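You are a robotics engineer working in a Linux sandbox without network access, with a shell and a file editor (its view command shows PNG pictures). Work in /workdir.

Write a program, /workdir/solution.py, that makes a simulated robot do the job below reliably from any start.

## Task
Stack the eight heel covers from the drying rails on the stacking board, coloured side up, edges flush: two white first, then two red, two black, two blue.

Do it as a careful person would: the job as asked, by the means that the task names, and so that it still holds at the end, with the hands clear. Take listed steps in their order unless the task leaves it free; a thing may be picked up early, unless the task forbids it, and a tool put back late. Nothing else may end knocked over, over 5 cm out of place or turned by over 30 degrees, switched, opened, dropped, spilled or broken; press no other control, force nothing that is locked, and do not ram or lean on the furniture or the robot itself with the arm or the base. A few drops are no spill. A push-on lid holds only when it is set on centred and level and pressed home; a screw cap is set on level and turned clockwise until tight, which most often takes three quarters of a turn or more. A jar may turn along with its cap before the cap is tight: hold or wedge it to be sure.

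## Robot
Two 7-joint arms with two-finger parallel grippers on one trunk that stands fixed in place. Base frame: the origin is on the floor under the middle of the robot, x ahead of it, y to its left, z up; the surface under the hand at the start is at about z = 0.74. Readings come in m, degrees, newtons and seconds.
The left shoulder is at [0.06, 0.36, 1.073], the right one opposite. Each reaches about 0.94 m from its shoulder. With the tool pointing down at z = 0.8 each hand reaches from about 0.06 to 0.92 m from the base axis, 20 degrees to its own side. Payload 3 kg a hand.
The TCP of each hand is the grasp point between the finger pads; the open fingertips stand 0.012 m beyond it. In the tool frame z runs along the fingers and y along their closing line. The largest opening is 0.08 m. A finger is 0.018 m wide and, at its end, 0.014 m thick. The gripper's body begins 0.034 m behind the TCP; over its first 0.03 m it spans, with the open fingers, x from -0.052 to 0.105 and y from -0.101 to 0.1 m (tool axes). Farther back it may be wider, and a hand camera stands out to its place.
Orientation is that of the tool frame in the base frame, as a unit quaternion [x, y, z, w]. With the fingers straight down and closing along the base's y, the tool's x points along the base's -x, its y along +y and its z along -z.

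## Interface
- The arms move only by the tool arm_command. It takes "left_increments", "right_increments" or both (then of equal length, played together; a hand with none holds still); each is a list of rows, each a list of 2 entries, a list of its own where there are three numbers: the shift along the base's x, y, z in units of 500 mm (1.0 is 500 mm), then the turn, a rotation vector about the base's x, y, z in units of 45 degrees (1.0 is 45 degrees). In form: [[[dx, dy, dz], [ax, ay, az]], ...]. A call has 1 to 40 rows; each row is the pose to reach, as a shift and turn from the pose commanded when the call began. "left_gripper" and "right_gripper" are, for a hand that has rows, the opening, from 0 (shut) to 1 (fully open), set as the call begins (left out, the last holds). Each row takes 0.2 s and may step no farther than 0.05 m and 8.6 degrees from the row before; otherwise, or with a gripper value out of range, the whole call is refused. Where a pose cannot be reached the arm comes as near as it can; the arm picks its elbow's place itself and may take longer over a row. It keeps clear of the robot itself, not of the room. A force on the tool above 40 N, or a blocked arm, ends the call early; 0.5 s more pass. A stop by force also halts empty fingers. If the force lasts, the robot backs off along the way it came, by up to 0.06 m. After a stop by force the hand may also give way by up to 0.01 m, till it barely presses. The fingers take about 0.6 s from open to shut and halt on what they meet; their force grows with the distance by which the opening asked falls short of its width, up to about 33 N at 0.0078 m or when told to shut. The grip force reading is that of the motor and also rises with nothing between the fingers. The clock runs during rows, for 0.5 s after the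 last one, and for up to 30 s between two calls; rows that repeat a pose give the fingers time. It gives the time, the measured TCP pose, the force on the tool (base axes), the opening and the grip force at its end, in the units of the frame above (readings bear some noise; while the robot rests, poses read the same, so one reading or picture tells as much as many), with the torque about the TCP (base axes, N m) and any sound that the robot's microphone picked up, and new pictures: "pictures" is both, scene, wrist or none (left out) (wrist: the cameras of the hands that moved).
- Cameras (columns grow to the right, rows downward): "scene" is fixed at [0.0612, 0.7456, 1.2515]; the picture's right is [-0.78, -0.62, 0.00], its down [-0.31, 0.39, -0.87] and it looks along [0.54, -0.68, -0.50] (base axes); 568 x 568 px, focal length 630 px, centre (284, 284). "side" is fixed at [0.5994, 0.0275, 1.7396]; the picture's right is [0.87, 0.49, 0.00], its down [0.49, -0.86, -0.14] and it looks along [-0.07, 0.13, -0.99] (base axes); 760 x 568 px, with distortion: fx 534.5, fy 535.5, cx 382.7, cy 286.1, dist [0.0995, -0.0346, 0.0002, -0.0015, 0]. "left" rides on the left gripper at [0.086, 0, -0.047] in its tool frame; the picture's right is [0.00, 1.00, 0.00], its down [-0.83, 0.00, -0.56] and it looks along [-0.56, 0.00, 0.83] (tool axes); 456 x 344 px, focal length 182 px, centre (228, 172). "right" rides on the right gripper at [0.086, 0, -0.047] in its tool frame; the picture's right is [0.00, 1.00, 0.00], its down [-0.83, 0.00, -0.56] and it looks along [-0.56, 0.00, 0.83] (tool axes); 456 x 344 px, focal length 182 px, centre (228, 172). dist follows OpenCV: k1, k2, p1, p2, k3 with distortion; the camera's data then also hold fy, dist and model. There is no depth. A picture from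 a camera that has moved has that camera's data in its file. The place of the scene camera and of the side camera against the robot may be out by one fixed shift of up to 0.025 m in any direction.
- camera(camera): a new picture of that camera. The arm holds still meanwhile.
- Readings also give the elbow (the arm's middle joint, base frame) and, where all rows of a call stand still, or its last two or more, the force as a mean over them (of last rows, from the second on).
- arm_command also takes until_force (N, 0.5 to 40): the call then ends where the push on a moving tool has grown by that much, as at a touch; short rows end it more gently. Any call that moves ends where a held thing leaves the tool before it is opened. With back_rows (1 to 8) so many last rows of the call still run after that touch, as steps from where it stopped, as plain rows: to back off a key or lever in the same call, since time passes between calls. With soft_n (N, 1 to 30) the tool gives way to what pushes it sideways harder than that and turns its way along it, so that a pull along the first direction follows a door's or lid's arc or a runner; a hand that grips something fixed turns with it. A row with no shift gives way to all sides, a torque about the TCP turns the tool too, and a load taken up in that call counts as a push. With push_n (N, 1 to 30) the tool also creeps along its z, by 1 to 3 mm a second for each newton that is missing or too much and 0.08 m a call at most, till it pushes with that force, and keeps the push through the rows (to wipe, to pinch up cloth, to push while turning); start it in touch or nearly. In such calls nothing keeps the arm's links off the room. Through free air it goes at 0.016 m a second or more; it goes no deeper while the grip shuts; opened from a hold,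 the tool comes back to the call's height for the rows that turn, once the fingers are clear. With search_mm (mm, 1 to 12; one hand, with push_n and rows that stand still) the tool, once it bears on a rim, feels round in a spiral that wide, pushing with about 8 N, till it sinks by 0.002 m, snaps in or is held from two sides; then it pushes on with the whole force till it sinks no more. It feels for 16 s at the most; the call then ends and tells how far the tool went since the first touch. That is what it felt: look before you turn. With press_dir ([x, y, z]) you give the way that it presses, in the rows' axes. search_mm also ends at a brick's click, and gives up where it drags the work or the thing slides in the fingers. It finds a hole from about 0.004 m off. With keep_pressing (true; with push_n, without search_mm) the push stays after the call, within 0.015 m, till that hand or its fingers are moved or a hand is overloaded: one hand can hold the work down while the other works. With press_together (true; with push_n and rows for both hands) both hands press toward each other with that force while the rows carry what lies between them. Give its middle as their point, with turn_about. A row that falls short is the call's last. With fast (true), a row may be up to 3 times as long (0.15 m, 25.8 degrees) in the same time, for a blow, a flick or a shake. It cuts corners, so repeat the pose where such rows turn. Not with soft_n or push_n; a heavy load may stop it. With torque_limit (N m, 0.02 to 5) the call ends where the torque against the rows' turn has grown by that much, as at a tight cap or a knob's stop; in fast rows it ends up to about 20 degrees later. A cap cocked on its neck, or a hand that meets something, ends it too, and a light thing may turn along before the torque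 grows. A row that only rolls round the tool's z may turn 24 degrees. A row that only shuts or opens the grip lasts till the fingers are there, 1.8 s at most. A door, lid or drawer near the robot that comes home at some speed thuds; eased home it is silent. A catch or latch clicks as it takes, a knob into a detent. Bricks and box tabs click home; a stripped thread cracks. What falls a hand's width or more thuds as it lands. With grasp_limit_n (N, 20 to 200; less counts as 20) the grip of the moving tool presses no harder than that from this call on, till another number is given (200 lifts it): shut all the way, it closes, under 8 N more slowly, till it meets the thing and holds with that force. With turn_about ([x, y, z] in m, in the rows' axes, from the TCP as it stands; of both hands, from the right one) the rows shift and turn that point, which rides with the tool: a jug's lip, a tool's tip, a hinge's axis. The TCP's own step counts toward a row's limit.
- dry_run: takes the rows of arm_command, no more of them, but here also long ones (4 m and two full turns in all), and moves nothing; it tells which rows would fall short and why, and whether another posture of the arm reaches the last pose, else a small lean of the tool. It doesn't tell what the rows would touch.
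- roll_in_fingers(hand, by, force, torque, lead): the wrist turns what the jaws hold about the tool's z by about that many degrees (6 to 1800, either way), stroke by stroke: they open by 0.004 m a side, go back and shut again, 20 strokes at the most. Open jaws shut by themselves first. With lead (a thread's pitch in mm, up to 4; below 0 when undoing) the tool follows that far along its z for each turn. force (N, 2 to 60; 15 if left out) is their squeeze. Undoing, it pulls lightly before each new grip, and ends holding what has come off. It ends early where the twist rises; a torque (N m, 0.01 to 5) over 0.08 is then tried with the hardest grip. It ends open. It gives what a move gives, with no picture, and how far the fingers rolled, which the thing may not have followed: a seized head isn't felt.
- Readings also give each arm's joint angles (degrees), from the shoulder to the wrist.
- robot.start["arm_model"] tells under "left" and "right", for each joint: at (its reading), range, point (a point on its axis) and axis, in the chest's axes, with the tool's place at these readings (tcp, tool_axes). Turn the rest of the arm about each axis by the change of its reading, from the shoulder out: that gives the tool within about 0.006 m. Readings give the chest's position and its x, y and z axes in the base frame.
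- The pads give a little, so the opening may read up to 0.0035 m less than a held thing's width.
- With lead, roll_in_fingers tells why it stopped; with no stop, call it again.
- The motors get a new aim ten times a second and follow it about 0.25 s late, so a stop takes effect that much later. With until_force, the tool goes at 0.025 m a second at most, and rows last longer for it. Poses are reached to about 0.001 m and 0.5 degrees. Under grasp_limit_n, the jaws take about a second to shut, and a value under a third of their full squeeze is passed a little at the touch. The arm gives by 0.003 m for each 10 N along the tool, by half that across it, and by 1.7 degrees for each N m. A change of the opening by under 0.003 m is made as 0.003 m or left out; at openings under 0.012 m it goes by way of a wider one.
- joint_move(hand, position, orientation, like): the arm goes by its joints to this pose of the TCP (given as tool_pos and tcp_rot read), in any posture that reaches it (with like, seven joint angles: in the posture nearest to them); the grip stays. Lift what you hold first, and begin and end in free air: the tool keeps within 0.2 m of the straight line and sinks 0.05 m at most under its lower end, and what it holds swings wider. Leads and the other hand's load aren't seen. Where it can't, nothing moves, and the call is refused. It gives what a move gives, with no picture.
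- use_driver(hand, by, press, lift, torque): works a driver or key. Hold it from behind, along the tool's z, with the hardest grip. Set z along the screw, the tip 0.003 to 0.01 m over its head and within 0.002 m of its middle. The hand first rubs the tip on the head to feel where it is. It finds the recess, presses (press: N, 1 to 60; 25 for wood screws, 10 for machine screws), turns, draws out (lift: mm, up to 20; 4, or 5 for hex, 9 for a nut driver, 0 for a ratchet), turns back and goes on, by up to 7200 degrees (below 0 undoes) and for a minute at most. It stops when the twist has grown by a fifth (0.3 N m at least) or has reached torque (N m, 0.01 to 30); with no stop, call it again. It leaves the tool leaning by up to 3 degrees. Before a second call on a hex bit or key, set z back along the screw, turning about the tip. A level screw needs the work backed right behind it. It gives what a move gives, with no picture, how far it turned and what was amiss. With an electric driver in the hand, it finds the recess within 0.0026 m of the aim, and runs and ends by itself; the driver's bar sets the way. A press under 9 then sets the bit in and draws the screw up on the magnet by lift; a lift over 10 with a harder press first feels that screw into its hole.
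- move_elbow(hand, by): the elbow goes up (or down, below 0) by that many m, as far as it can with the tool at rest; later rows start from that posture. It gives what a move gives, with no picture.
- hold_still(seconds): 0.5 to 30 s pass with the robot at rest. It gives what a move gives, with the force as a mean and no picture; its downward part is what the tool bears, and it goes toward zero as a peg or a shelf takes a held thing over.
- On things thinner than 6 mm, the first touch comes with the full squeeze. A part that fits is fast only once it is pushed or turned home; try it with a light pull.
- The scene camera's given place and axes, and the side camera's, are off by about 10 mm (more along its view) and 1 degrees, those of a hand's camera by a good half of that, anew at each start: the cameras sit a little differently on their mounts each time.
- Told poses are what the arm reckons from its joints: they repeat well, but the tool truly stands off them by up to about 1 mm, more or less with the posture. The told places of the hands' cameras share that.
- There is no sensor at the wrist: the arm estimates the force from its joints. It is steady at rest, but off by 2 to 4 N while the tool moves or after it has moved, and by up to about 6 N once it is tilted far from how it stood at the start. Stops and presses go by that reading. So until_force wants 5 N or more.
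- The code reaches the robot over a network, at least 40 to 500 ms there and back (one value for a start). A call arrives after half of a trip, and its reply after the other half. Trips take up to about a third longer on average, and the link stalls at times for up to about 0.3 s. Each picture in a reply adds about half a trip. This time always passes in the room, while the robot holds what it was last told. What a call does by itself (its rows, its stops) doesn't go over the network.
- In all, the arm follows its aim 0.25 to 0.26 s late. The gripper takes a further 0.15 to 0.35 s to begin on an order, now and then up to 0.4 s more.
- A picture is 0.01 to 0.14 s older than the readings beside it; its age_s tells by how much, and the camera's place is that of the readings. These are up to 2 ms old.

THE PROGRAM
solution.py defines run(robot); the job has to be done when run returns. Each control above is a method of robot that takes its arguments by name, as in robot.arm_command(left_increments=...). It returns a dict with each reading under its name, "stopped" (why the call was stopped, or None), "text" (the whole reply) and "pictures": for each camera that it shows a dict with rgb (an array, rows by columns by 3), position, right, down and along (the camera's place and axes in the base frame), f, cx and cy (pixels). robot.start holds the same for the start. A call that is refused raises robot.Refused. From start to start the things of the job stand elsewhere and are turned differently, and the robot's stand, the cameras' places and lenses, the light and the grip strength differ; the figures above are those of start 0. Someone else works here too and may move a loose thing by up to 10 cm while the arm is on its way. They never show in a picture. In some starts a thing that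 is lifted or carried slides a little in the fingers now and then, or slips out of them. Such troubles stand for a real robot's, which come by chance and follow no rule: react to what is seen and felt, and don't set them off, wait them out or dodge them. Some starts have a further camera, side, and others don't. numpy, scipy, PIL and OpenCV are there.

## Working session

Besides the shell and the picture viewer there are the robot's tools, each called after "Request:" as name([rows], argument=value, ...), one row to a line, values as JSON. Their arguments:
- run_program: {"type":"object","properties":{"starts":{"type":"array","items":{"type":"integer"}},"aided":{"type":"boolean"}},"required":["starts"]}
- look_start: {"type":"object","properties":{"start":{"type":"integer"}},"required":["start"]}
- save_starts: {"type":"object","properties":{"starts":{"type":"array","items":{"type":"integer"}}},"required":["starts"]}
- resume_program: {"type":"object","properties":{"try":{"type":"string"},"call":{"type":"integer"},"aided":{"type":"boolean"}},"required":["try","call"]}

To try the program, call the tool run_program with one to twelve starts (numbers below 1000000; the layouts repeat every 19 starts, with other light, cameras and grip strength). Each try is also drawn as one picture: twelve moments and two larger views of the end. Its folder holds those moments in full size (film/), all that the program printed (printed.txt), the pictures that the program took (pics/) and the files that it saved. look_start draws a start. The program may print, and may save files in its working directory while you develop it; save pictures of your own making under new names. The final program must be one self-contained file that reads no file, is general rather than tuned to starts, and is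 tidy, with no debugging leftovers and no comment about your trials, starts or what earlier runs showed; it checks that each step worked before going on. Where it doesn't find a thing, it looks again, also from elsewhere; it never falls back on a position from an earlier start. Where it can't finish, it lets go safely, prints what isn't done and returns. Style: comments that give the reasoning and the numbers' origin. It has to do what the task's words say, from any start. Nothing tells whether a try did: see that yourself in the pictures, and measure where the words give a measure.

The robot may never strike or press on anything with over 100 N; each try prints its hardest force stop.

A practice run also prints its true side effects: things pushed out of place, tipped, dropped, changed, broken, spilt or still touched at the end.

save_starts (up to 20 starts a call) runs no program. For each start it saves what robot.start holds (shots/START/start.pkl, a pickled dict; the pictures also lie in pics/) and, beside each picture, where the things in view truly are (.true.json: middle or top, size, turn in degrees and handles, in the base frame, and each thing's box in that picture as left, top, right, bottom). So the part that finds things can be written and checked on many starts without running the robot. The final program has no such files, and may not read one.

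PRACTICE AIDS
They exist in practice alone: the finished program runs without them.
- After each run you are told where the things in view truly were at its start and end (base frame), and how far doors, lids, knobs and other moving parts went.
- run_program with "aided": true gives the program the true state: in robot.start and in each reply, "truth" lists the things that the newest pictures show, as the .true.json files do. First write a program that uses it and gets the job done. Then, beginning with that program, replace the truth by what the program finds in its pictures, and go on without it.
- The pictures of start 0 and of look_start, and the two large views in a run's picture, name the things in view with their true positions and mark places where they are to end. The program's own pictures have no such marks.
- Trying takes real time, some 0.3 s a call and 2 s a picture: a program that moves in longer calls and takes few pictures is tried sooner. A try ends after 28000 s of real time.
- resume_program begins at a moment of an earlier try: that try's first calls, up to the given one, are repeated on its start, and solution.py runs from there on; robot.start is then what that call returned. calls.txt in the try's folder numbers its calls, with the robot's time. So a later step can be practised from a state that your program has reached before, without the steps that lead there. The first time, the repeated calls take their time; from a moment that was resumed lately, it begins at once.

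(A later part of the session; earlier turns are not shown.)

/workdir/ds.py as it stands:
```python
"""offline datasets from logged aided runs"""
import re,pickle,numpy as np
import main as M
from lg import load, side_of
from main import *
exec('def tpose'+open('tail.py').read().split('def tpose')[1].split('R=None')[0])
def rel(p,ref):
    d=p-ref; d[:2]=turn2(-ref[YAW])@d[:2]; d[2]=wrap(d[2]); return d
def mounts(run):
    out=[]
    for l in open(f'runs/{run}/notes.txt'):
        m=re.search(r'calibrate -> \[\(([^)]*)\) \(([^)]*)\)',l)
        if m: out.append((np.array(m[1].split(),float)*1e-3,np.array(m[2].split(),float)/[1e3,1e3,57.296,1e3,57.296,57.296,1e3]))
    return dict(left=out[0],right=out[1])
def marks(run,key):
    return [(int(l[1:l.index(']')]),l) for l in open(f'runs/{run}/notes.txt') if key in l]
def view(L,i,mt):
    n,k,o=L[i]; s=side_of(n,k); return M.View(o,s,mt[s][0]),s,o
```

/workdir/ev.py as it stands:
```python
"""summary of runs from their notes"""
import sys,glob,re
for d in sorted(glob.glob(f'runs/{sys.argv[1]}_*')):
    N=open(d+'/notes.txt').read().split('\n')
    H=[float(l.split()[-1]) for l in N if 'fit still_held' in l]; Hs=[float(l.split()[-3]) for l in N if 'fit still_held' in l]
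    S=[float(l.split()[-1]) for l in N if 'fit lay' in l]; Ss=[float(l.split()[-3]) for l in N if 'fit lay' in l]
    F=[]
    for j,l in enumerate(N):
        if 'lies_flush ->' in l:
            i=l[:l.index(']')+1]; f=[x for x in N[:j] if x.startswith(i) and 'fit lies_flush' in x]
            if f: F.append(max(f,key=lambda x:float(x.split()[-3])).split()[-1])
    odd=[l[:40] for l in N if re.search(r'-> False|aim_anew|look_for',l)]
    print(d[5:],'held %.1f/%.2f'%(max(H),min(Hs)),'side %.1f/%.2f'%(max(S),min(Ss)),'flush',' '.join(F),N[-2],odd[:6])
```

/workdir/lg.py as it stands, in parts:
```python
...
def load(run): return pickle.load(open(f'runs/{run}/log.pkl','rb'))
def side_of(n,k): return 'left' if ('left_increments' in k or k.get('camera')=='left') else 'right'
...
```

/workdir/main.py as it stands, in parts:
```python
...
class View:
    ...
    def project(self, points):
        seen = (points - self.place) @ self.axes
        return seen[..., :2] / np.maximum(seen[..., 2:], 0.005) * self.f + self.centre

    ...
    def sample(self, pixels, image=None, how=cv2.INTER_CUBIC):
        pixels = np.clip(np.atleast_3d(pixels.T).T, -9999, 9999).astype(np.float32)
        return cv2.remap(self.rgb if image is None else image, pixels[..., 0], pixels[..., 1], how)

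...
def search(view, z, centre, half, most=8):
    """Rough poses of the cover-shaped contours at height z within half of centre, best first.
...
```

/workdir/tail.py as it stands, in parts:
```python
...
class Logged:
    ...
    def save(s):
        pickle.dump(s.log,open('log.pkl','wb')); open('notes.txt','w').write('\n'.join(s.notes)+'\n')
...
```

```bash
cd /workdir && python ev.py 016; cat > t11.py <<'E'
import glob,re,numpy as np
from lg import load,side_of
A=[]
for d in sorted(glob.glob('runs/016_*')):
    N=open(d+'/notes.txt').read().split('\n'); L=load(d[5:]); rows={'left':[],'right':[]}; H=[]
    for l in N:
        m=re.search(r'fit (\w+) (\w+) \(([^)]*)\)',l)
        if not m: continue
        v=np.array(m[3].split(),float); i=int(l[1:l.index(']')])
        if m[1]=='still_held': H.append(v)
        if m[1]=='lies_flush' and m[2]!='black': rows[side_of(*L[i][:2])].append([*H[-3][:3],*H[-1][:3],*v[:3]])
    for s in rows:
        a=np.array(rows[s]); A+=list(a); print(d[-3:],s[0],'lift',a[:,:3].mean(0).round(1),'hover',a[:,3:6].mean(0).round(1),'laid',a[:,6:].mean(0).round(1),'sd',a[:,6:].std(0).round(1))
A=np.array(A); print(np.corrcoef(A.T)[6:,:6].round(2)); print(A[:,6:].mean(0),A[:,6:].std(0))
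E
python t11.py
```

```text
016_start304 held 3.6/0.39 side 3.1/0.68 flush 1.7 1.3 1.2 0.3 0.9 1.1 0.7 0.8 [203] clock 665.20 ['[178] still_held -> False', '[188] still_held -> False']
016_start305 held 1.9/0.46 side 1.8/0.89 flush 1.1 0.9 1.4 1.5 1.9 1.7 0.8 1.2 [118] clock 293.10 []
016_start306 held 2.7/0.41 side 1.1/0.84 flush 0.1 0.2 0.6 0.2 0.8 0.5 0.4 0.9 [117] clock 299.20 []
016_start307 held 1.8/0.45 side 2.6/0.91 flush 1.5 1.2 2.0 1.7 1.3 1.6 1.3 1.7 [117] clock 307.00 []
016_start308 held 2.1/0.50 side 1.6/0.70 flush 1.5 1.7 0.7 1.0 1.6 1.7 1.0 1.0 [181] clock 574.20 []
016_start309 held 2.8/0.39 side 1.6/0.69 flush 0.7 1.1 1.8 1.5 1.2 1.4 0.8 1.0 [126] clock 309.70 ['[54] still_held -> False', '[57] pick -> False']
016_start310 held 2.9/0.46 side 3.8/0.74 flush 1.1 0.5 1.0 1.3 1.2 0.5 1.1 2.2 [181] clock 579.40 []
016_start311 held 2.1/0.45 side 1.7/0.76 flush 1.0 0.3 0.6 0.4 1.2 1.5 0.4 1.4 [183] clock 519.50 []
016_start312 held 2.1/0.45 side 2.9/0.68 flush 1.2 1.5 3.1 2.1 2.1 2.2 1.8 2.4 [117] clock 358.40 []
016_start313 held 2.2/0.43 side 1.7/0.75 flush 1.8 0.7 0.6 0.9 0.9 0.8 0.8 1.4 [182] clock 530.60 []
304 l lift [ 0.4 -0.2  0.1] hover [ 0.3 -0.2  0.2] laid [ 0.1 -0.9 -0.1] sd [0.2 0.3 0.1]
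304 r lift [-0.8  0.9  0.7] hover [-0.9  0.8  1.1] laid [0.4 0.  0.3] sd [0.3 0.3 0.4]
305 l lift [ 0.1  0.5 -0.3] hover [-0.   0.3 -0.3] laid [-0.2 -0.2 -0.5] sd [0.3 0.3 0.3]
305 r lift [ 0.4  0.5 -0.4] hover [ 0.5  0.6 -0.7] laid [-0.4 -0.1 -0.7] sd [0.4 0.2 0.3]
306 l lift [ 0.5  0.8 -0.9] hover [ 0.7  0.3 -0.7] laid [-0.1 -0.2  0.1] sd [0.1 0.2 0. ]
306 r lift [-0.   1.  -0.8] hover [ 0.3  0.6 -0.7] laid [-0.2 -0.2 -0.1] sd [0.2 0.3 0. ]
307 l lift [ 0.5  0.3 -0.3] hover [ 0.5  0.6 -0.6] laid [-0.2  0.7 -0.6] sd [0.2 0.3 0.1]
307 r lift [-0.5  0.1 -0.2] hover [-0.1  0.5 -0.5] laid [-1.  -0.  -0.6] sd [0.3 0.3 0.1]
308 l lift [-0.3  0.5 -0.3] hover [-0.2  0.6 -0.1] laid [0.1 0.5 0.3] sd [0.5 0.2 0.4]
308 r lift [0.4 0.1 0.4] hover [0.4 0.1 0.5] laid [0.  0.9 0.1] sd [0.1 0.3 0.2]
309 l lift [ 0.6  0.3 -0.7] hover [ 0.7  0.5 -0.6] laid [ 0.   0.5 -0.4] sd [0.1 0.5 0.1]
309 r lift [ 0.1  0.5 -0.6] hover [ 0.2  0.7 -0.9] laid [-0.1  0.1 -0.4] sd [0.3 0.5 0.1]
310 l lift [-0.2 -0.1  0.4] hover [0.  0.  0.5] laid [ 0.2 -0.5  0.2] sd [0.3 0.4 0.1]
310 r lift [-0.3  0.8  1.1] hover [-0.4  0.7  1.1] laid [ 0.9  0.3 -0.1] sd [1.  0.4 0.2]
311 l lift [-0.4  0.3  0.5] hover [-0.4  0.4  0.5] laid [ 0.2 -0.1  0.1] sd [0.  0.3 0.1]
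311 r lift [0.1 0.4 0.6] hover [0.1 0.2 0.6] laid [0.4 0.  0.2] sd [0.3 0.4 0.2]
312 l lift [ 0.6  0.3 -0.8] hover [ 0.8  0.8 -0.4] laid [ 0.   1.7 -0.4] sd [0.3 0.5 0.2]
312 r lift [-0.2  0.1 -0.3] hover [ 0.   0.7 -0.3] laid [-0.7  0.9 -0.4] sd [1.  0.  0.2]
313 l lift [ 0.5 -0.1  0.2] hover [ 0.4 -0.2  0.5] laid [ 0.  -0.2  0.1] sd [0.3 0.  0.3]
313 r lift [0.4 0.4 0.6] hover [0.3 0.5 0.8] laid [ 0.2 -0.6  0.6] sd [0.  0.2 0.2]
[[-0.09  0.29  0.41 -0.29  0.06  0.53]
 [ 0.18  0.06 -0.27  0.2   0.43 -0.21]
 [-0.09  0.13  0.41 -0.19 -0.16  0.57]]
[-0.01        0.13166667 -0.11833333] [0.5667745  0.66969935 0.40186717]
```

```bash
cd /workdir && cat > t12.py <<'E'
from ds import *
import glob
from PIL import Image
true={304:-1.7,305:-.5,306:.2,307:1.1,308:-1.1,309:1.0,310:-1.8,311:.35,312:1.1,313:.4}
ims=[]
def pads(v,tool,gap):
    # the face of each pad that looks at the camera, mapped to the tool's y (columns) and z (rows)
    ys=np.arange(-0.006,0.024,0.00025); zs=np.arange(-0.010,0.014,0.00025)
    out=[]
    for sg in (1,-1):
        Yg,Zg=np.meshgrid(sg*(gap/2+ys),zs); P=np.dstack([np.full_like(Yg,0.009),Yg,Zg])
        out.append(v.sample(v.project(v.tcp+tool.apply(P.reshape(-1,3)).reshape(P.shape))))
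    return out
for k in (304,307,310,313):
    run='016_start%d'%k; L=load(run); mt=mounts(run)
    for i,l in marks(run,'aim ->'):
        v,s,o=view(L,i,mt); a,b=pads(v,Rot.from_quat(o[s+'_tcp_rot']),o[s+'_finger_gap'])
        ims.append(np.hstack([b[:,::-1],a]))
im=np.vstack([np.hstack(ims[j:j+2]) for j in range(0,8,2)])
Image.fromarray(np.clip(im*1.5,0,255).astype(np.uint8)).resize((im.shape[1]*2,im.shape[0]*2)).save('v.png')
E
python t12.py
```

```text
(no output)
```

View /workdir/v.png

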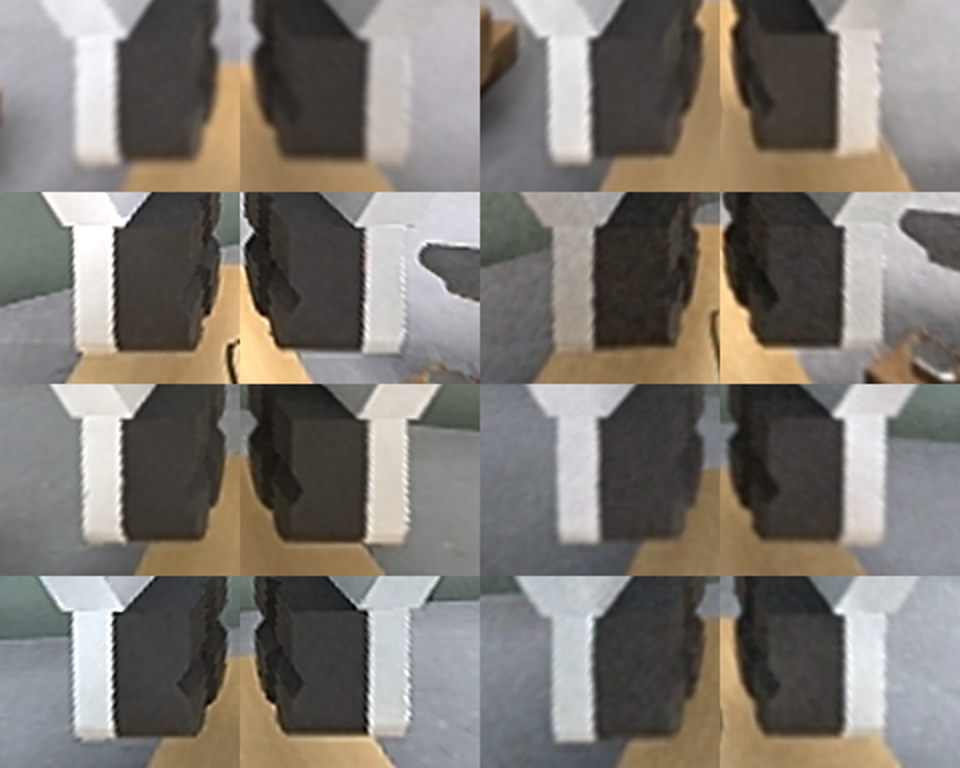

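```bash
cd /workdir && ls && wc -l main.py tail.py && sed -n 1,420p main.py
```

```text
a.png
arm.py
b.png
ba.pkl
ba.py
blue.npy
dev.py
ds.py
e2.py
e3.py
e4.py
e5.py
ev.py
heldviews.pkl
lg.py
lib0.py
m_left.png
m_right.png
m_scene.png
main.py
main_v1.py
main_v2.py
mk.sh
mm.py
mont.py
pics
runs
shape0.py
shots
solution.py
stackviews.pkl
start0
summ.py
t1.py
t10.py
t11.py
t12.py
t2.py
t3.py
t4.py
t5.py
t6.py
t7.py
t8.py
t9.py
t_col.py
t_hand.py
t_search.py
tail.py
tr.py
v.png
vis.py
x1.py
x2.py
z1.png
zres.py
  808 main.py
   56 tail.py
  864 total
"""Stack the eight heel covers on the outline that is drawn on the stacking board.

Each hand serves the rack on its own side and finds everything with its own camera, which it first
calibrates on the drawn outline. It takes a cover by the edges of its waist, sees that the cover sits
right in its fingers and that the stack has not been moved, lays the cover on top and checks the result.
After any mishap the cover goes back onto the rails and is taken afresh.
"""
from dataclasses import dataclass

import cv2
import numpy as np
from scipy.interpolate import CubicSpline
from scipy.ndimage import gaussian_filter1d
from scipy.optimize import least_squares
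from scipy.spatial.transform import Rotation as Rot

ORDER = ["white", "white", "red", "red", "black", "black", "blue", "blue"]
MM = 0.001

# Heights of the three surfaces and the sizes of the things, as measured on the workplace.
BENCH, BOARD, RAILS = 0.740, 0.755, 0.770
LEATHER = 1.03 * MM                  # what one cover adds to the stack
BOARD_HALF = np.array([0.095, 0.060])
BOARD_MIDDLE = np.array([0, -0.0073])  # in the frame of the drawn outline

TIP = 0.012                          # the fingertips stand this far beyond the TCP
CLEAR = 1.9 * MM                     # the arm misses a height by up to 1 mm, and a fingertip drags what it bears on
EYE = 0.054                          # with the TCP this high over a cover, all of it shows clear of the fingers
ABOVE_RAILS = RAILS + TIP + 0.010    # the empty hand clears the racks
CARRY = RAILS + 0.045                # a held cover clears the racks even where its tips hang down

# Openings. The waist is about 39 mm wide between the fingers.
OPEN = 0.050                         # fits between the neighbours on the rails, which are 78 mm apart
GRIP = 0.0365                        # arches the leather a little, which keeps its tips up; it springs back flat
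DEPTH = 3.5 * MM                     # how far the fingertips reach below a cover's face when they take it
SPRING = 0.3 * MM                    # as it springs flat, it shifts by this much toward its hollow edge

OVERTURN = 1.033                     # held leather turns this much farther than the wrist
FLUSH = 3.5 * MM                     # at a cover's very tips; laying and measuring scatter by up to 2 mm each there
NEAR = 0.015                         # two sightings this close together are of the same cover
TOUCH = 7                            # N, clear of the error of the force reading


class Trouble(Exception):
    """The job cannot go on."""


# ---------------------------------------------------------------------------------------------
# The shape of a cover

def cover_outline():
    """Points and outward normals of a cover's edge, measured in mm from close pictures.

    The cover's own frame: x along its length, y toward the bulging edge, origin in
    the middle of the waist, where the fingers take it.
    """
    def arc(x, y, at):
        curve = CubicSpline(np.r_[-np.array(x[:0:-1]), x], np.r_[y[:0:-1], y])
        return np.c_[at, curve(at)]

    outer = arc([0, 12, 24, 36, 48, 60, 71], [19.1, 18.2, 15.0, 10.1, 3.5, -4.8, -14.2],
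                np.linspace(1.2, 69.0, 26))
    end = [[70.4, -19.5], [69.7, -21.6], [68.8, -23.5], [66.6, -25.9], [63.3, -27.6], [60.0, -29.5],
           [58.4, -31.5]]
    inner = arc([0, 9, 18, 28, 38, 48, 57], [-18.4, -19.2, -21.1, -23.8, -27.3, -31.0, -33.5],
                np.linspace(55.0, 1.2, 20))
    points = np.vstack([outer, end, inner])
    along = np.vstack([np.gradient(np.array(part), axis=0) for part in (outer, end, inner)])
    normals = along[:, ::-1] * [-1, 1] / np.linalg.norm(along, axis=1, keepdims=True)
    return np.vstack([points, points[::-1] * [-1, 1]]) * MM, np.vstack([normals, normals[::-1] * [-1, 1]])


EDGE, NORMAL = cover_outline()
INSIDE = np.array([[x, y - 0.0056 * x * x] for x in np.linspace(-54, 54, 19) for y in (-8, 0, 8)]) * MM

# A pose is [x, y, yaw, z, pitch, roll, droop]: the last three are the slopes along and
# across the cover and how far its tips hang down.
X, Y, YAW, Z, PITCH, ROLL, DROOP = range(7)

# How far each entry of a pose may plausibly be off a guess.
LYING = [0.005, 0.005, 0.10, 0.002, 0.01, 0.01, 0.001]
STRAYED = [0.005, 0.005, 0.10, 0.008, 0.10, 0.10, 0.004]
STACKED = [0.005, 0.005, 0.10, 1e-6, 1e-6, 1e-6, 1e-6]
HELD = [0.004, 0.004, 0.06, 0.0015, 0.025, 0.035, 0.001]
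ARCHED = np.array([0, 0, 0, 0.0007, 0, -0.075, 0.002])  # how a held cover's pose differs from a flat one's


def flat_pose(x, y, yaw, z):
    return np.array([x, y, yaw, z, 0.0, 0.0, 0.0])


def turn2(angle):
    return np.array([[np.cos(angle), -np.sin(angle)], [np.sin(angle), np.cos(angle)]])


def wrap(angle):
    return (angle + np.pi) % (2 * np.pi) - np.pi


def place_points(pose, points):
    """Base-frame places of points given in the cover's own frame."""
    u, v = points.T
    z = pose[Z] + pose[PITCH] * u + pose[ROLL] * v - pose[DROOP] * (u / 0.071) ** 2
    flat = points * np.sqrt(np.clip(1 - pose[[PITCH, ROLL]] ** 2, 0.1, 1))
    return np.c_[flat @ turn2(pose[YAW]).T + pose[:2], z]


def point_of(pose, x, y):
    return pose[:2] + turn2(pose[YAW]) @ [x, y]


def mismatch(a, b):
    """How far the edge of a cover at pose a lies from that at pose b at most, seen from above."""
    return np.linalg.norm(EDGE @ (turn2(a[YAW]) - turn2(b[YAW])).T + a[:2] - b[:2], axis=1).max()


# ---------------------------------------------------------------------------------------------
# Finding that shape in a picture

class View:
    """A picture of a hand camera, with the true pose of that camera."""

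    def __init__(self, reply, side, mount):
        picture = reply["pictures"][side]
        self.rgb = picture["rgb"].astype(np.float32)
        self.f = np.array([picture["f"], picture.get("fy", picture["f"])])
        self.centre = np.array([picture["cx"], picture["cy"]]) - 0.5  # pixel middles count from 0
        self.told_place = np.array(picture["position"])
        self.told_axes = Rot.from_matrix(np.array([picture[k] for k in ("right", "down", "along")]).T)
        self.tcp = np.array(reply[side + "_tool_pos"])
        self.set_mount(mount)
        self.clear = self.finger_mask(Rot.from_quat(reply[side + "_tcp_rot"]), reply[side + "_finger_gap"])
        # The grey bench fills most of the upper two thirds and serves as the measure of brightness.
        upper = self.rgb[:len(self.rgb) * 2 // 3:4, ::4].reshape(-1, 3)
        greyness = upper.min(1) / (upper.max(1) + 1)
        self.grey = np.median(upper[greyness >= min(0.75, np.percentile(greyness, 80)), 1])

    def set_mount(self, mount):
        """mount: the shift and the rotation vector by which the camera sits off, in its own axes."""
        self.place = self.told_place + self.told_axes.apply(mount[:3])
        self.axes = (self.told_axes * Rot.from_rotvec(mount[3:])).as_matrix()

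    def project(self, points):
        seen = (points - self.place) @ self.axes
        return seen[..., :2] / np.maximum(seen[..., 2:], 0.005) * self.f + self.centre

    def finger_mask(self, tool, gap):
        """1 where the picture shows the room, 0 on the fingers and at the picture's rim."""
        mask = np.zeros(self.rgb.shape[:2], np.uint8)
        mask[2:-2, 2:-2] = 1
        for sign in (-1, 1):
            for z0, z1, outer in ((0.013, -0.011, 0.015), (-0.010, -0.04, 0.030)):  # pad, then shank
                corners = [[x, sign * (gap / 2 + y), z] for x in (-0.011, 0.011)
                           for z, ys in ((z0, (-0.002, 0.015)), (z1, (-0.002, outer))) for y in ys]
                pixels = self.project(self.tcp + tool.apply(corners))
                cv2.fillConvexPoly(mask, cv2.convexHull(np.round(pixels).astype(np.int32)), 0)
        return mask

    def sample(self, pixels, image=None, how=cv2.INTER_CUBIC):
        pixels = np.clip(np.atleast_3d(pixels.T).T, -9999, 9999).astype(np.float32)
        return cv2.remap(self.rgb if image is None else image, pixels[..., 0], pixels[..., 1], how)

    def shows(self, pixels):
        return self.sample(pixels, self.clear, cv2.INTER_NEAREST) > 0

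    def colours(self, points):
        """The names of the colours at those points that are in view. A cover's tan back counts as wood.

        The limits lie about midway between the leathers' values; the 8 keeps grain in dark places out.
        White is told from black by the brightest quarter, since the hand shades a part of the face.
        """
        pixels = self.project(points)
        r, g, b = self.sample(pixels).reshape(-1, 3)[self.shows(pixels).ravel()].T
        neutral = "white" if (g > 0.87 * self.grey).sum() > len(g) / 4 else "black"
        return np.select([r > 1.7 * g + 8, b > 1.4 * r + 8, r > 1.18 * b + 8], ["red", "blue", "wood"], neutral)

    def overlaps(self, pose, behind):
        """Which edge points of a cover show against the face of another one."""
        contour = self.project(place_points(behind, EDGE)).astype(np.float32)
        return np.array([cv2.pointPolygonTest(contour, (x, y), True) > 1
                         for x, y in self.project(place_points(pose, EDGE))])


def face_colour(view, pose):
    """The colour that fills a contour, or None if none does."""
    names, counts = np.unique(view.colours(place_points(pose, INSIDE)), return_counts=True)
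    if counts.sum() < len(INSIDE) / 3 or counts.max() < 0.8 * counts.sum():
        return None
    return str(names[counts.argmax()])


def board_around(view, pose, margin):
    """Whether the board lies, to within margin, where it would if the drawn outline had this pose."""
    half, steps = BOARD_HALF - margin, np.linspace(-1, 1, 15)
    sides = [np.c_[steps, np.full(15, s)] for s in (-1, 1)] + [np.c_[np.full(15, s), steps] for s in (-1, 1)]
    level = flat_pose(*pose[:3], BOARD)
    seen = [view.colours(place_points(level, side * half + BOARD_MIDDLE)) for side in sides]
    # The stack or a stray cover may hide a part of a side; bare bench along a side means that the board is off.
    shares = [np.mean(names == "wood") for names in seen if len(names) > 3]
    return len(shares) > 2 and min(shares) > 0.45 and np.mean(shares) > 0.8


def sticks_out(view, top):
    """Whether anything but bare board shows around the stack, just clear of its sides and of the drawn line."""
    return (view.colours(place_points(top, EDGE + NORMAL * 4.5 * MM)) != "wood").sum() > 2


def search(view, z, centre, half, most=8):
    """Rough poses of the cover-shaped contours at height z within half of centre, best first.

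    Only the direction of edges counts, so any colour on any ground is found, the drawn line too.
    """
    cell, radius = 1.5 * MM, 0.075
    xs, ys = (np.arange(c - h - radius, c + h + radius, cell) for c, h in zip(centre, half))
    grid = np.meshgrid(xs, ys)
    pixels = view.project(np.dstack([*grid, np.full_like(grid[0], z)]))
    top = cv2.GaussianBlur(np.log(view.sample(pixels, how=cv2.INTER_LINEAR) + 20), (0, 0), 0.7)
    gx, gy = cv2.Sobel(top, cv2.CV_32F, 1, 0) / 8, cv2.Sobel(top, cv2.CV_32F, 0, 1) / 8
    xx, yy, xy = (cv2.GaussianBlur(m.sum(2), (0, 0), 0.8) for m in (gx * gx, gy * gy, gx * gy))
    weight = cv2.erode(view.shows(pixels).astype(np.uint8), np.ones((5, 5), np.uint8)) / (xx + yy + 0.03 ** 2)
    field = [cv2.GaussianBlur(m * weight, (0, 0), 1.0) for m in (xx - yy, 2 * xy)]  # doubled edge angle
    best, best_yaw = np.full(weight.shape, -1.0, np.float32), np.zeros(weight.shape)
    r = int(radius / cell) + 1
    for yaw in np.radians(np.arange(0, 360, 3)):
        col, row = (np.round(EDGE @ turn2(yaw).T / cell).astype(int) + r).T
        doubled = 2 * (np.arctan2(NORMAL[:, 1], NORMAL[:, 0]) + yaw)
        score = 0
        for part, wanted in zip(field, (np.cos(doubled), np.sin(doubled))):
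            kernel = np.zeros((2 * r + 1, 2 * r + 1), np.float32)
            np.add.at(kernel, (row, col), wanted / len(EDGE))
            score = score + cv2.filter2D(part, -1, kernel, borderType=cv2.BORDER_CONSTANT)
        best_yaw[score > best] = yaw
        best = np.maximum(best, score)
    best[:r - 1], best[1 - r:], best[:, :r - 1], best[:, 1 - r:] = -1, -1, -1, -1
    found = []
    while len(found) < most and best.max() > 0.25:  # a whole contour scores 0.5 to 1
        row, col = np.unravel_index(best.argmax(), best.shape)
        found.append(flat_pose(xs[col], ys[row], wrap(best_yaw[row, col]), z))
        cv2.circle(best, (int(col), int(row)), int(0.02 / cell), -1, -1)
    return found


def find_edges(view, pose, colour, reach):
    """Where the edge (for "wood": the drawn line) lies within reach pixels of where the pose puts it.

    Gives for each outline point whether it was seen, its pixel and the edge's normal there.
    """
    at = view.project(place_points(pose, EDGE))
    ahead = view.project(place_points(pose, EDGE + NORMAL[:, ::-1] * [-1e-4, 1e-4])) - at
    outward = view.project(place_points(pose, EDGE + NORMAL * 1e-4)) - at
    normal = ahead[:, ::-1] * [-1, 1] / (np.linalg.norm(ahead, axis=1, keepdims=True) + 1e-12)
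    normal *= np.sign((normal * outward).sum(1, keepdims=True))
    step = 0.25
    offsets = np.arange(-reach - 2, reach + 2.01, step)
    pixels = at[:, None] + offsets[None, :, None] * normal[:, None]
    tangent = normal[:, None, ::-1] * [-1, 1]
    profile = sum(view.sample(pixels + k * tangent) for k in (-1, 0, 1)) / 3  # averaged against grain
    r, g, b = np.moveaxis(profile, 2, 0)
    if colour == "wood":
        strength = gaussian_filter1d(r + g, 4, axis=1, order=2) * 3
    elif colour == "black":
        # Any change of colour counts, but less so once the way out has crossed something bright.
        brighter = r + g + b - np.median((r + g + b)[:, :6], axis=1, keepdims=True)
        strength = np.linalg.norm(gaussian_filter1d(profile, 3, axis=1, order=1), axis=2)
        strength /= 1 + (np.maximum.accumulate(brighter, 1) / 150) ** 2
    else:
        # Each measure is high on that leather, and low on wood, bench and the other leathers.
        measure = {"red": r - g - np.abs(g - b), "blue": b - (r + g) / 2, "white": b}[colour]
        strength = -gaussian_filter1d(measure, 3, axis=1, order=1)
    strength[:, :7] = strength[:, -7:] = 0
    rows = np.arange(len(at))
    k = (strength * np.exp(-0.5 * (offsets / reach) ** 2)).argmax(1).clip(2, len(offsets) - 3)
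    for _ in range(2):  # climb to the very peak, which the weighting shifts a little
        k = (k + np.argmax([strength[rows, k + d] for d in (-1, 0, 1)], axis=0) - 1).clip(2, len(offsets) - 3)
    left, peak, right = (strength[rows, k + d] for d in (-1, 0, 1))
    offset = offsets[k] + step * np.clip(0.5 * (left - right) / np.minimum(left - 2 * peak + right, -1e-9), -1, 1)
    seen = view.shows(pixels[:, ::4]).all(1) & (peak > 0.7) & (np.abs(offset) < reach)
    return seen, at + offset[:, None] * normal, normal


def edge_errors(view, pose, seen, pixels, normals):
    return ((view.project(place_points(pose, EDGE[seen])) - pixels[seen]) * normals[seen]).sum(1)


def fit(view, guess, colour, spread, reaches=(12, 7, 4, 2.5, 2), under=None):
    """Refine a pose on the picture's edges. Gives it and the share of the outline that agrees within a pixel.

    under: the pose of a cover of the same colour beneath it, against which no edge can show.
    """
    spread = np.r_[spread, 0.3]  # the last unknown: by how many pixels glare swells the contour
    shift, pose = np.zeros(8), guess

    def errors(s):
        return edge_errors(view, guess + (s * spread)[:7], seen, pixels, normals) + s[7] * spread[7]

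    def residuals(s):
        e = errors(s) / max(0.3, reach / 6)
        return np.r_[np.sign(e) * np.sqrt(np.log1p(e * e)), s]  # Cauchy loss: stray edges count little

    for reach in reaches:
        hidden = np.zeros(len(EDGE), bool) if under is None else view.overlaps(pose, under)
        seen, pixels, normals = find_edges(view, pose, colour, reach)
        seen &= ~hidden
        if seen.sum() < 20:
            return guess, 0.0
        shift = least_squares(residuals, shift, method="lm", x_scale=1.0, max_nfev=200).x
        pose = guess + (shift * spread)[:7]
    return pose, float((np.abs(errors(shift)) < 1.0).sum() / (~hidden).sum())


def best_fit(view, guess, colour, spread):
    """The pose of a contour of that colour that lies within 4 cm of the guess, or None."""
    def tried(start):
        pose, share = fit(view, start, colour, spread)
        return share * (face_colour(view, pose) == colour), pose

    fits = [tried(guess)]
    if fits[0][0] < 0.85:
        fits += [tried(rough) for rough in search(view, guess[Z], guess[:2], (0.04, 0.04), 4)]
    share, pose = max(fits, key=lambda f: f[0])
    return pose if share > 0.65 else None


def contours(view, heights, spread):
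    """Colour and pose of every cover, and of the drawn outline, that a view from high up shows."""
    fits = []
    for z in heights:
        for rough in search(view, z, view.tcp[:2] + [0.04, 0], (0.16, 0.24), 12):
            colour = face_colour(view, rough)
            if colour:
                pose, share = fit(view, rough, colour, spread, (5, 3, 2, 2))
                if share > 0.65 and face_colour(view, pose) == colour:
                    fits.append((share, colour, pose))
    found = []
    for _, colour, pose in sorted(fits, key=lambda f: -f[0]):
        # From so high up, one contour also fits tolerably at other heights along the line of sight.
        middle = view.project(pose[[X, Y, Z]])
        if all(colour != c or np.linalg.norm(view.project(p[[X, Y, Z]]) - middle) > 12 for c, p in found):
            found.append((colour, pose))
    return found


def calibrate(views, guess):
    """A camera's true mount, from views of the drawn outline, whose height is known.

    Gives the mount and the outline's pose, or None if the views do not agree.
    """
    spread = np.array([0.006] * 3 + [0.012] * 3)  # about what the mounts are said to be off
    # First fit each view on its own, since the told camera poses are too far off for a joint start.
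    edges = []
    for view in views:
        fits = [fit(view, rough, "wood", [0.01, 0.01, 0.1, 0.01, 0.02, 0.02, 1e-6], (9, 6, 4, 2.5))
                for rough in search(view, guess[Z], guess[:2], (0.03, 0.03), 4)]
        if not fits:
            return None
        edges.append(find_edges(view, max(fits, key=lambda f: f[1])[0], "wood", 2))

    def errors(x):
        for view in views:
            view.set_mount(x[:6] * spread)
        pose = guess + np.r_[x[6:9] * 0.01, np.zeros(4)]
        return pose, [edge_errors(view, pose, *e) for view, e in zip(views, edges)]

    x = least_squares(lambda x: np.r_[np.concatenate(errors(x)[1]) / 0.4, x[:6]], np.zeros(9), loss="soft_l1").x
    pose, left_over = errors(x)
    if min((np.abs(e) < 1.0).sum() for e in left_over) < 0.7 * len(EDGE):
        return None
    return x[:6] * spread, pose


# ---------------------------------------------------------------------------------------------
# Moving a hand

def pointing_down(yaw):
    return Rot.from_euler("z", yaw) * Rot.from_quat([0, 1, 0, 0])


class Hand:
    """One arm, always with its fingers straight down, and its camera."""

    def __init__(self, robot, side):
        self.robot, self.side = robot, side
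        self.sign = 1 if side == "left" else -1
        self.mount = np.zeros(6)
        self.target = None  # the drawn outline in this hand's own reckoning, which is good to about 1 mm only
        self.reply = robot.start
        self.yaw = 0.0      # not wrapped: it also tells which way round the wrist is wound
        self.take_measured_pose()

    @property
    def measured(self):
        return np.array(self.reply[self.side + "_tool_pos"])

    @property
    def measured_turn(self):
        return Rot.from_quat(self.reply[self.side + "_tcp_rot"])

    def take_measured_pose(self):
        self.place, self.turn = self.measured, self.measured_turn
        self.yaw += (self.turn * pointing_down(self.yaw).inv()).as_rotvec()[2]

    def yaw_along(self, pose, turn=0.0):
        """A wrist angle that lines the hand up with a cover, either way round, and leaves room for a turn.

        The right wrist goes from about -65 to 200 degrees, the left one is its mirror image.
        """
        lowest = np.radians(-65) + max(0, self.sign * turn)
        return -self.sign * ((-self.sign * pose[YAW] - lowest) % np.pi + lowest)

    def send(self, places, turns, gap=None, **options):
        """Play rows given as poses in the base frame."""
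        options[self.side + "_increments"] = [
            [((p - self.place) / 0.5).tolist(), ((r * self.turn.inv()).as_rotvec(degrees=True) / 45).tolist()]
            for p, r in zip(places, turns)]
        if gap is not None:
            options[self.side + "_gripper"] = gap / 0.08
        self.reply = self.robot.arm_command(**options)
        self.place, self.turn = places[-1], turns[-1]

    def move(self, xy, z, yaw=None, step=0.035, rest=0, **options):
```

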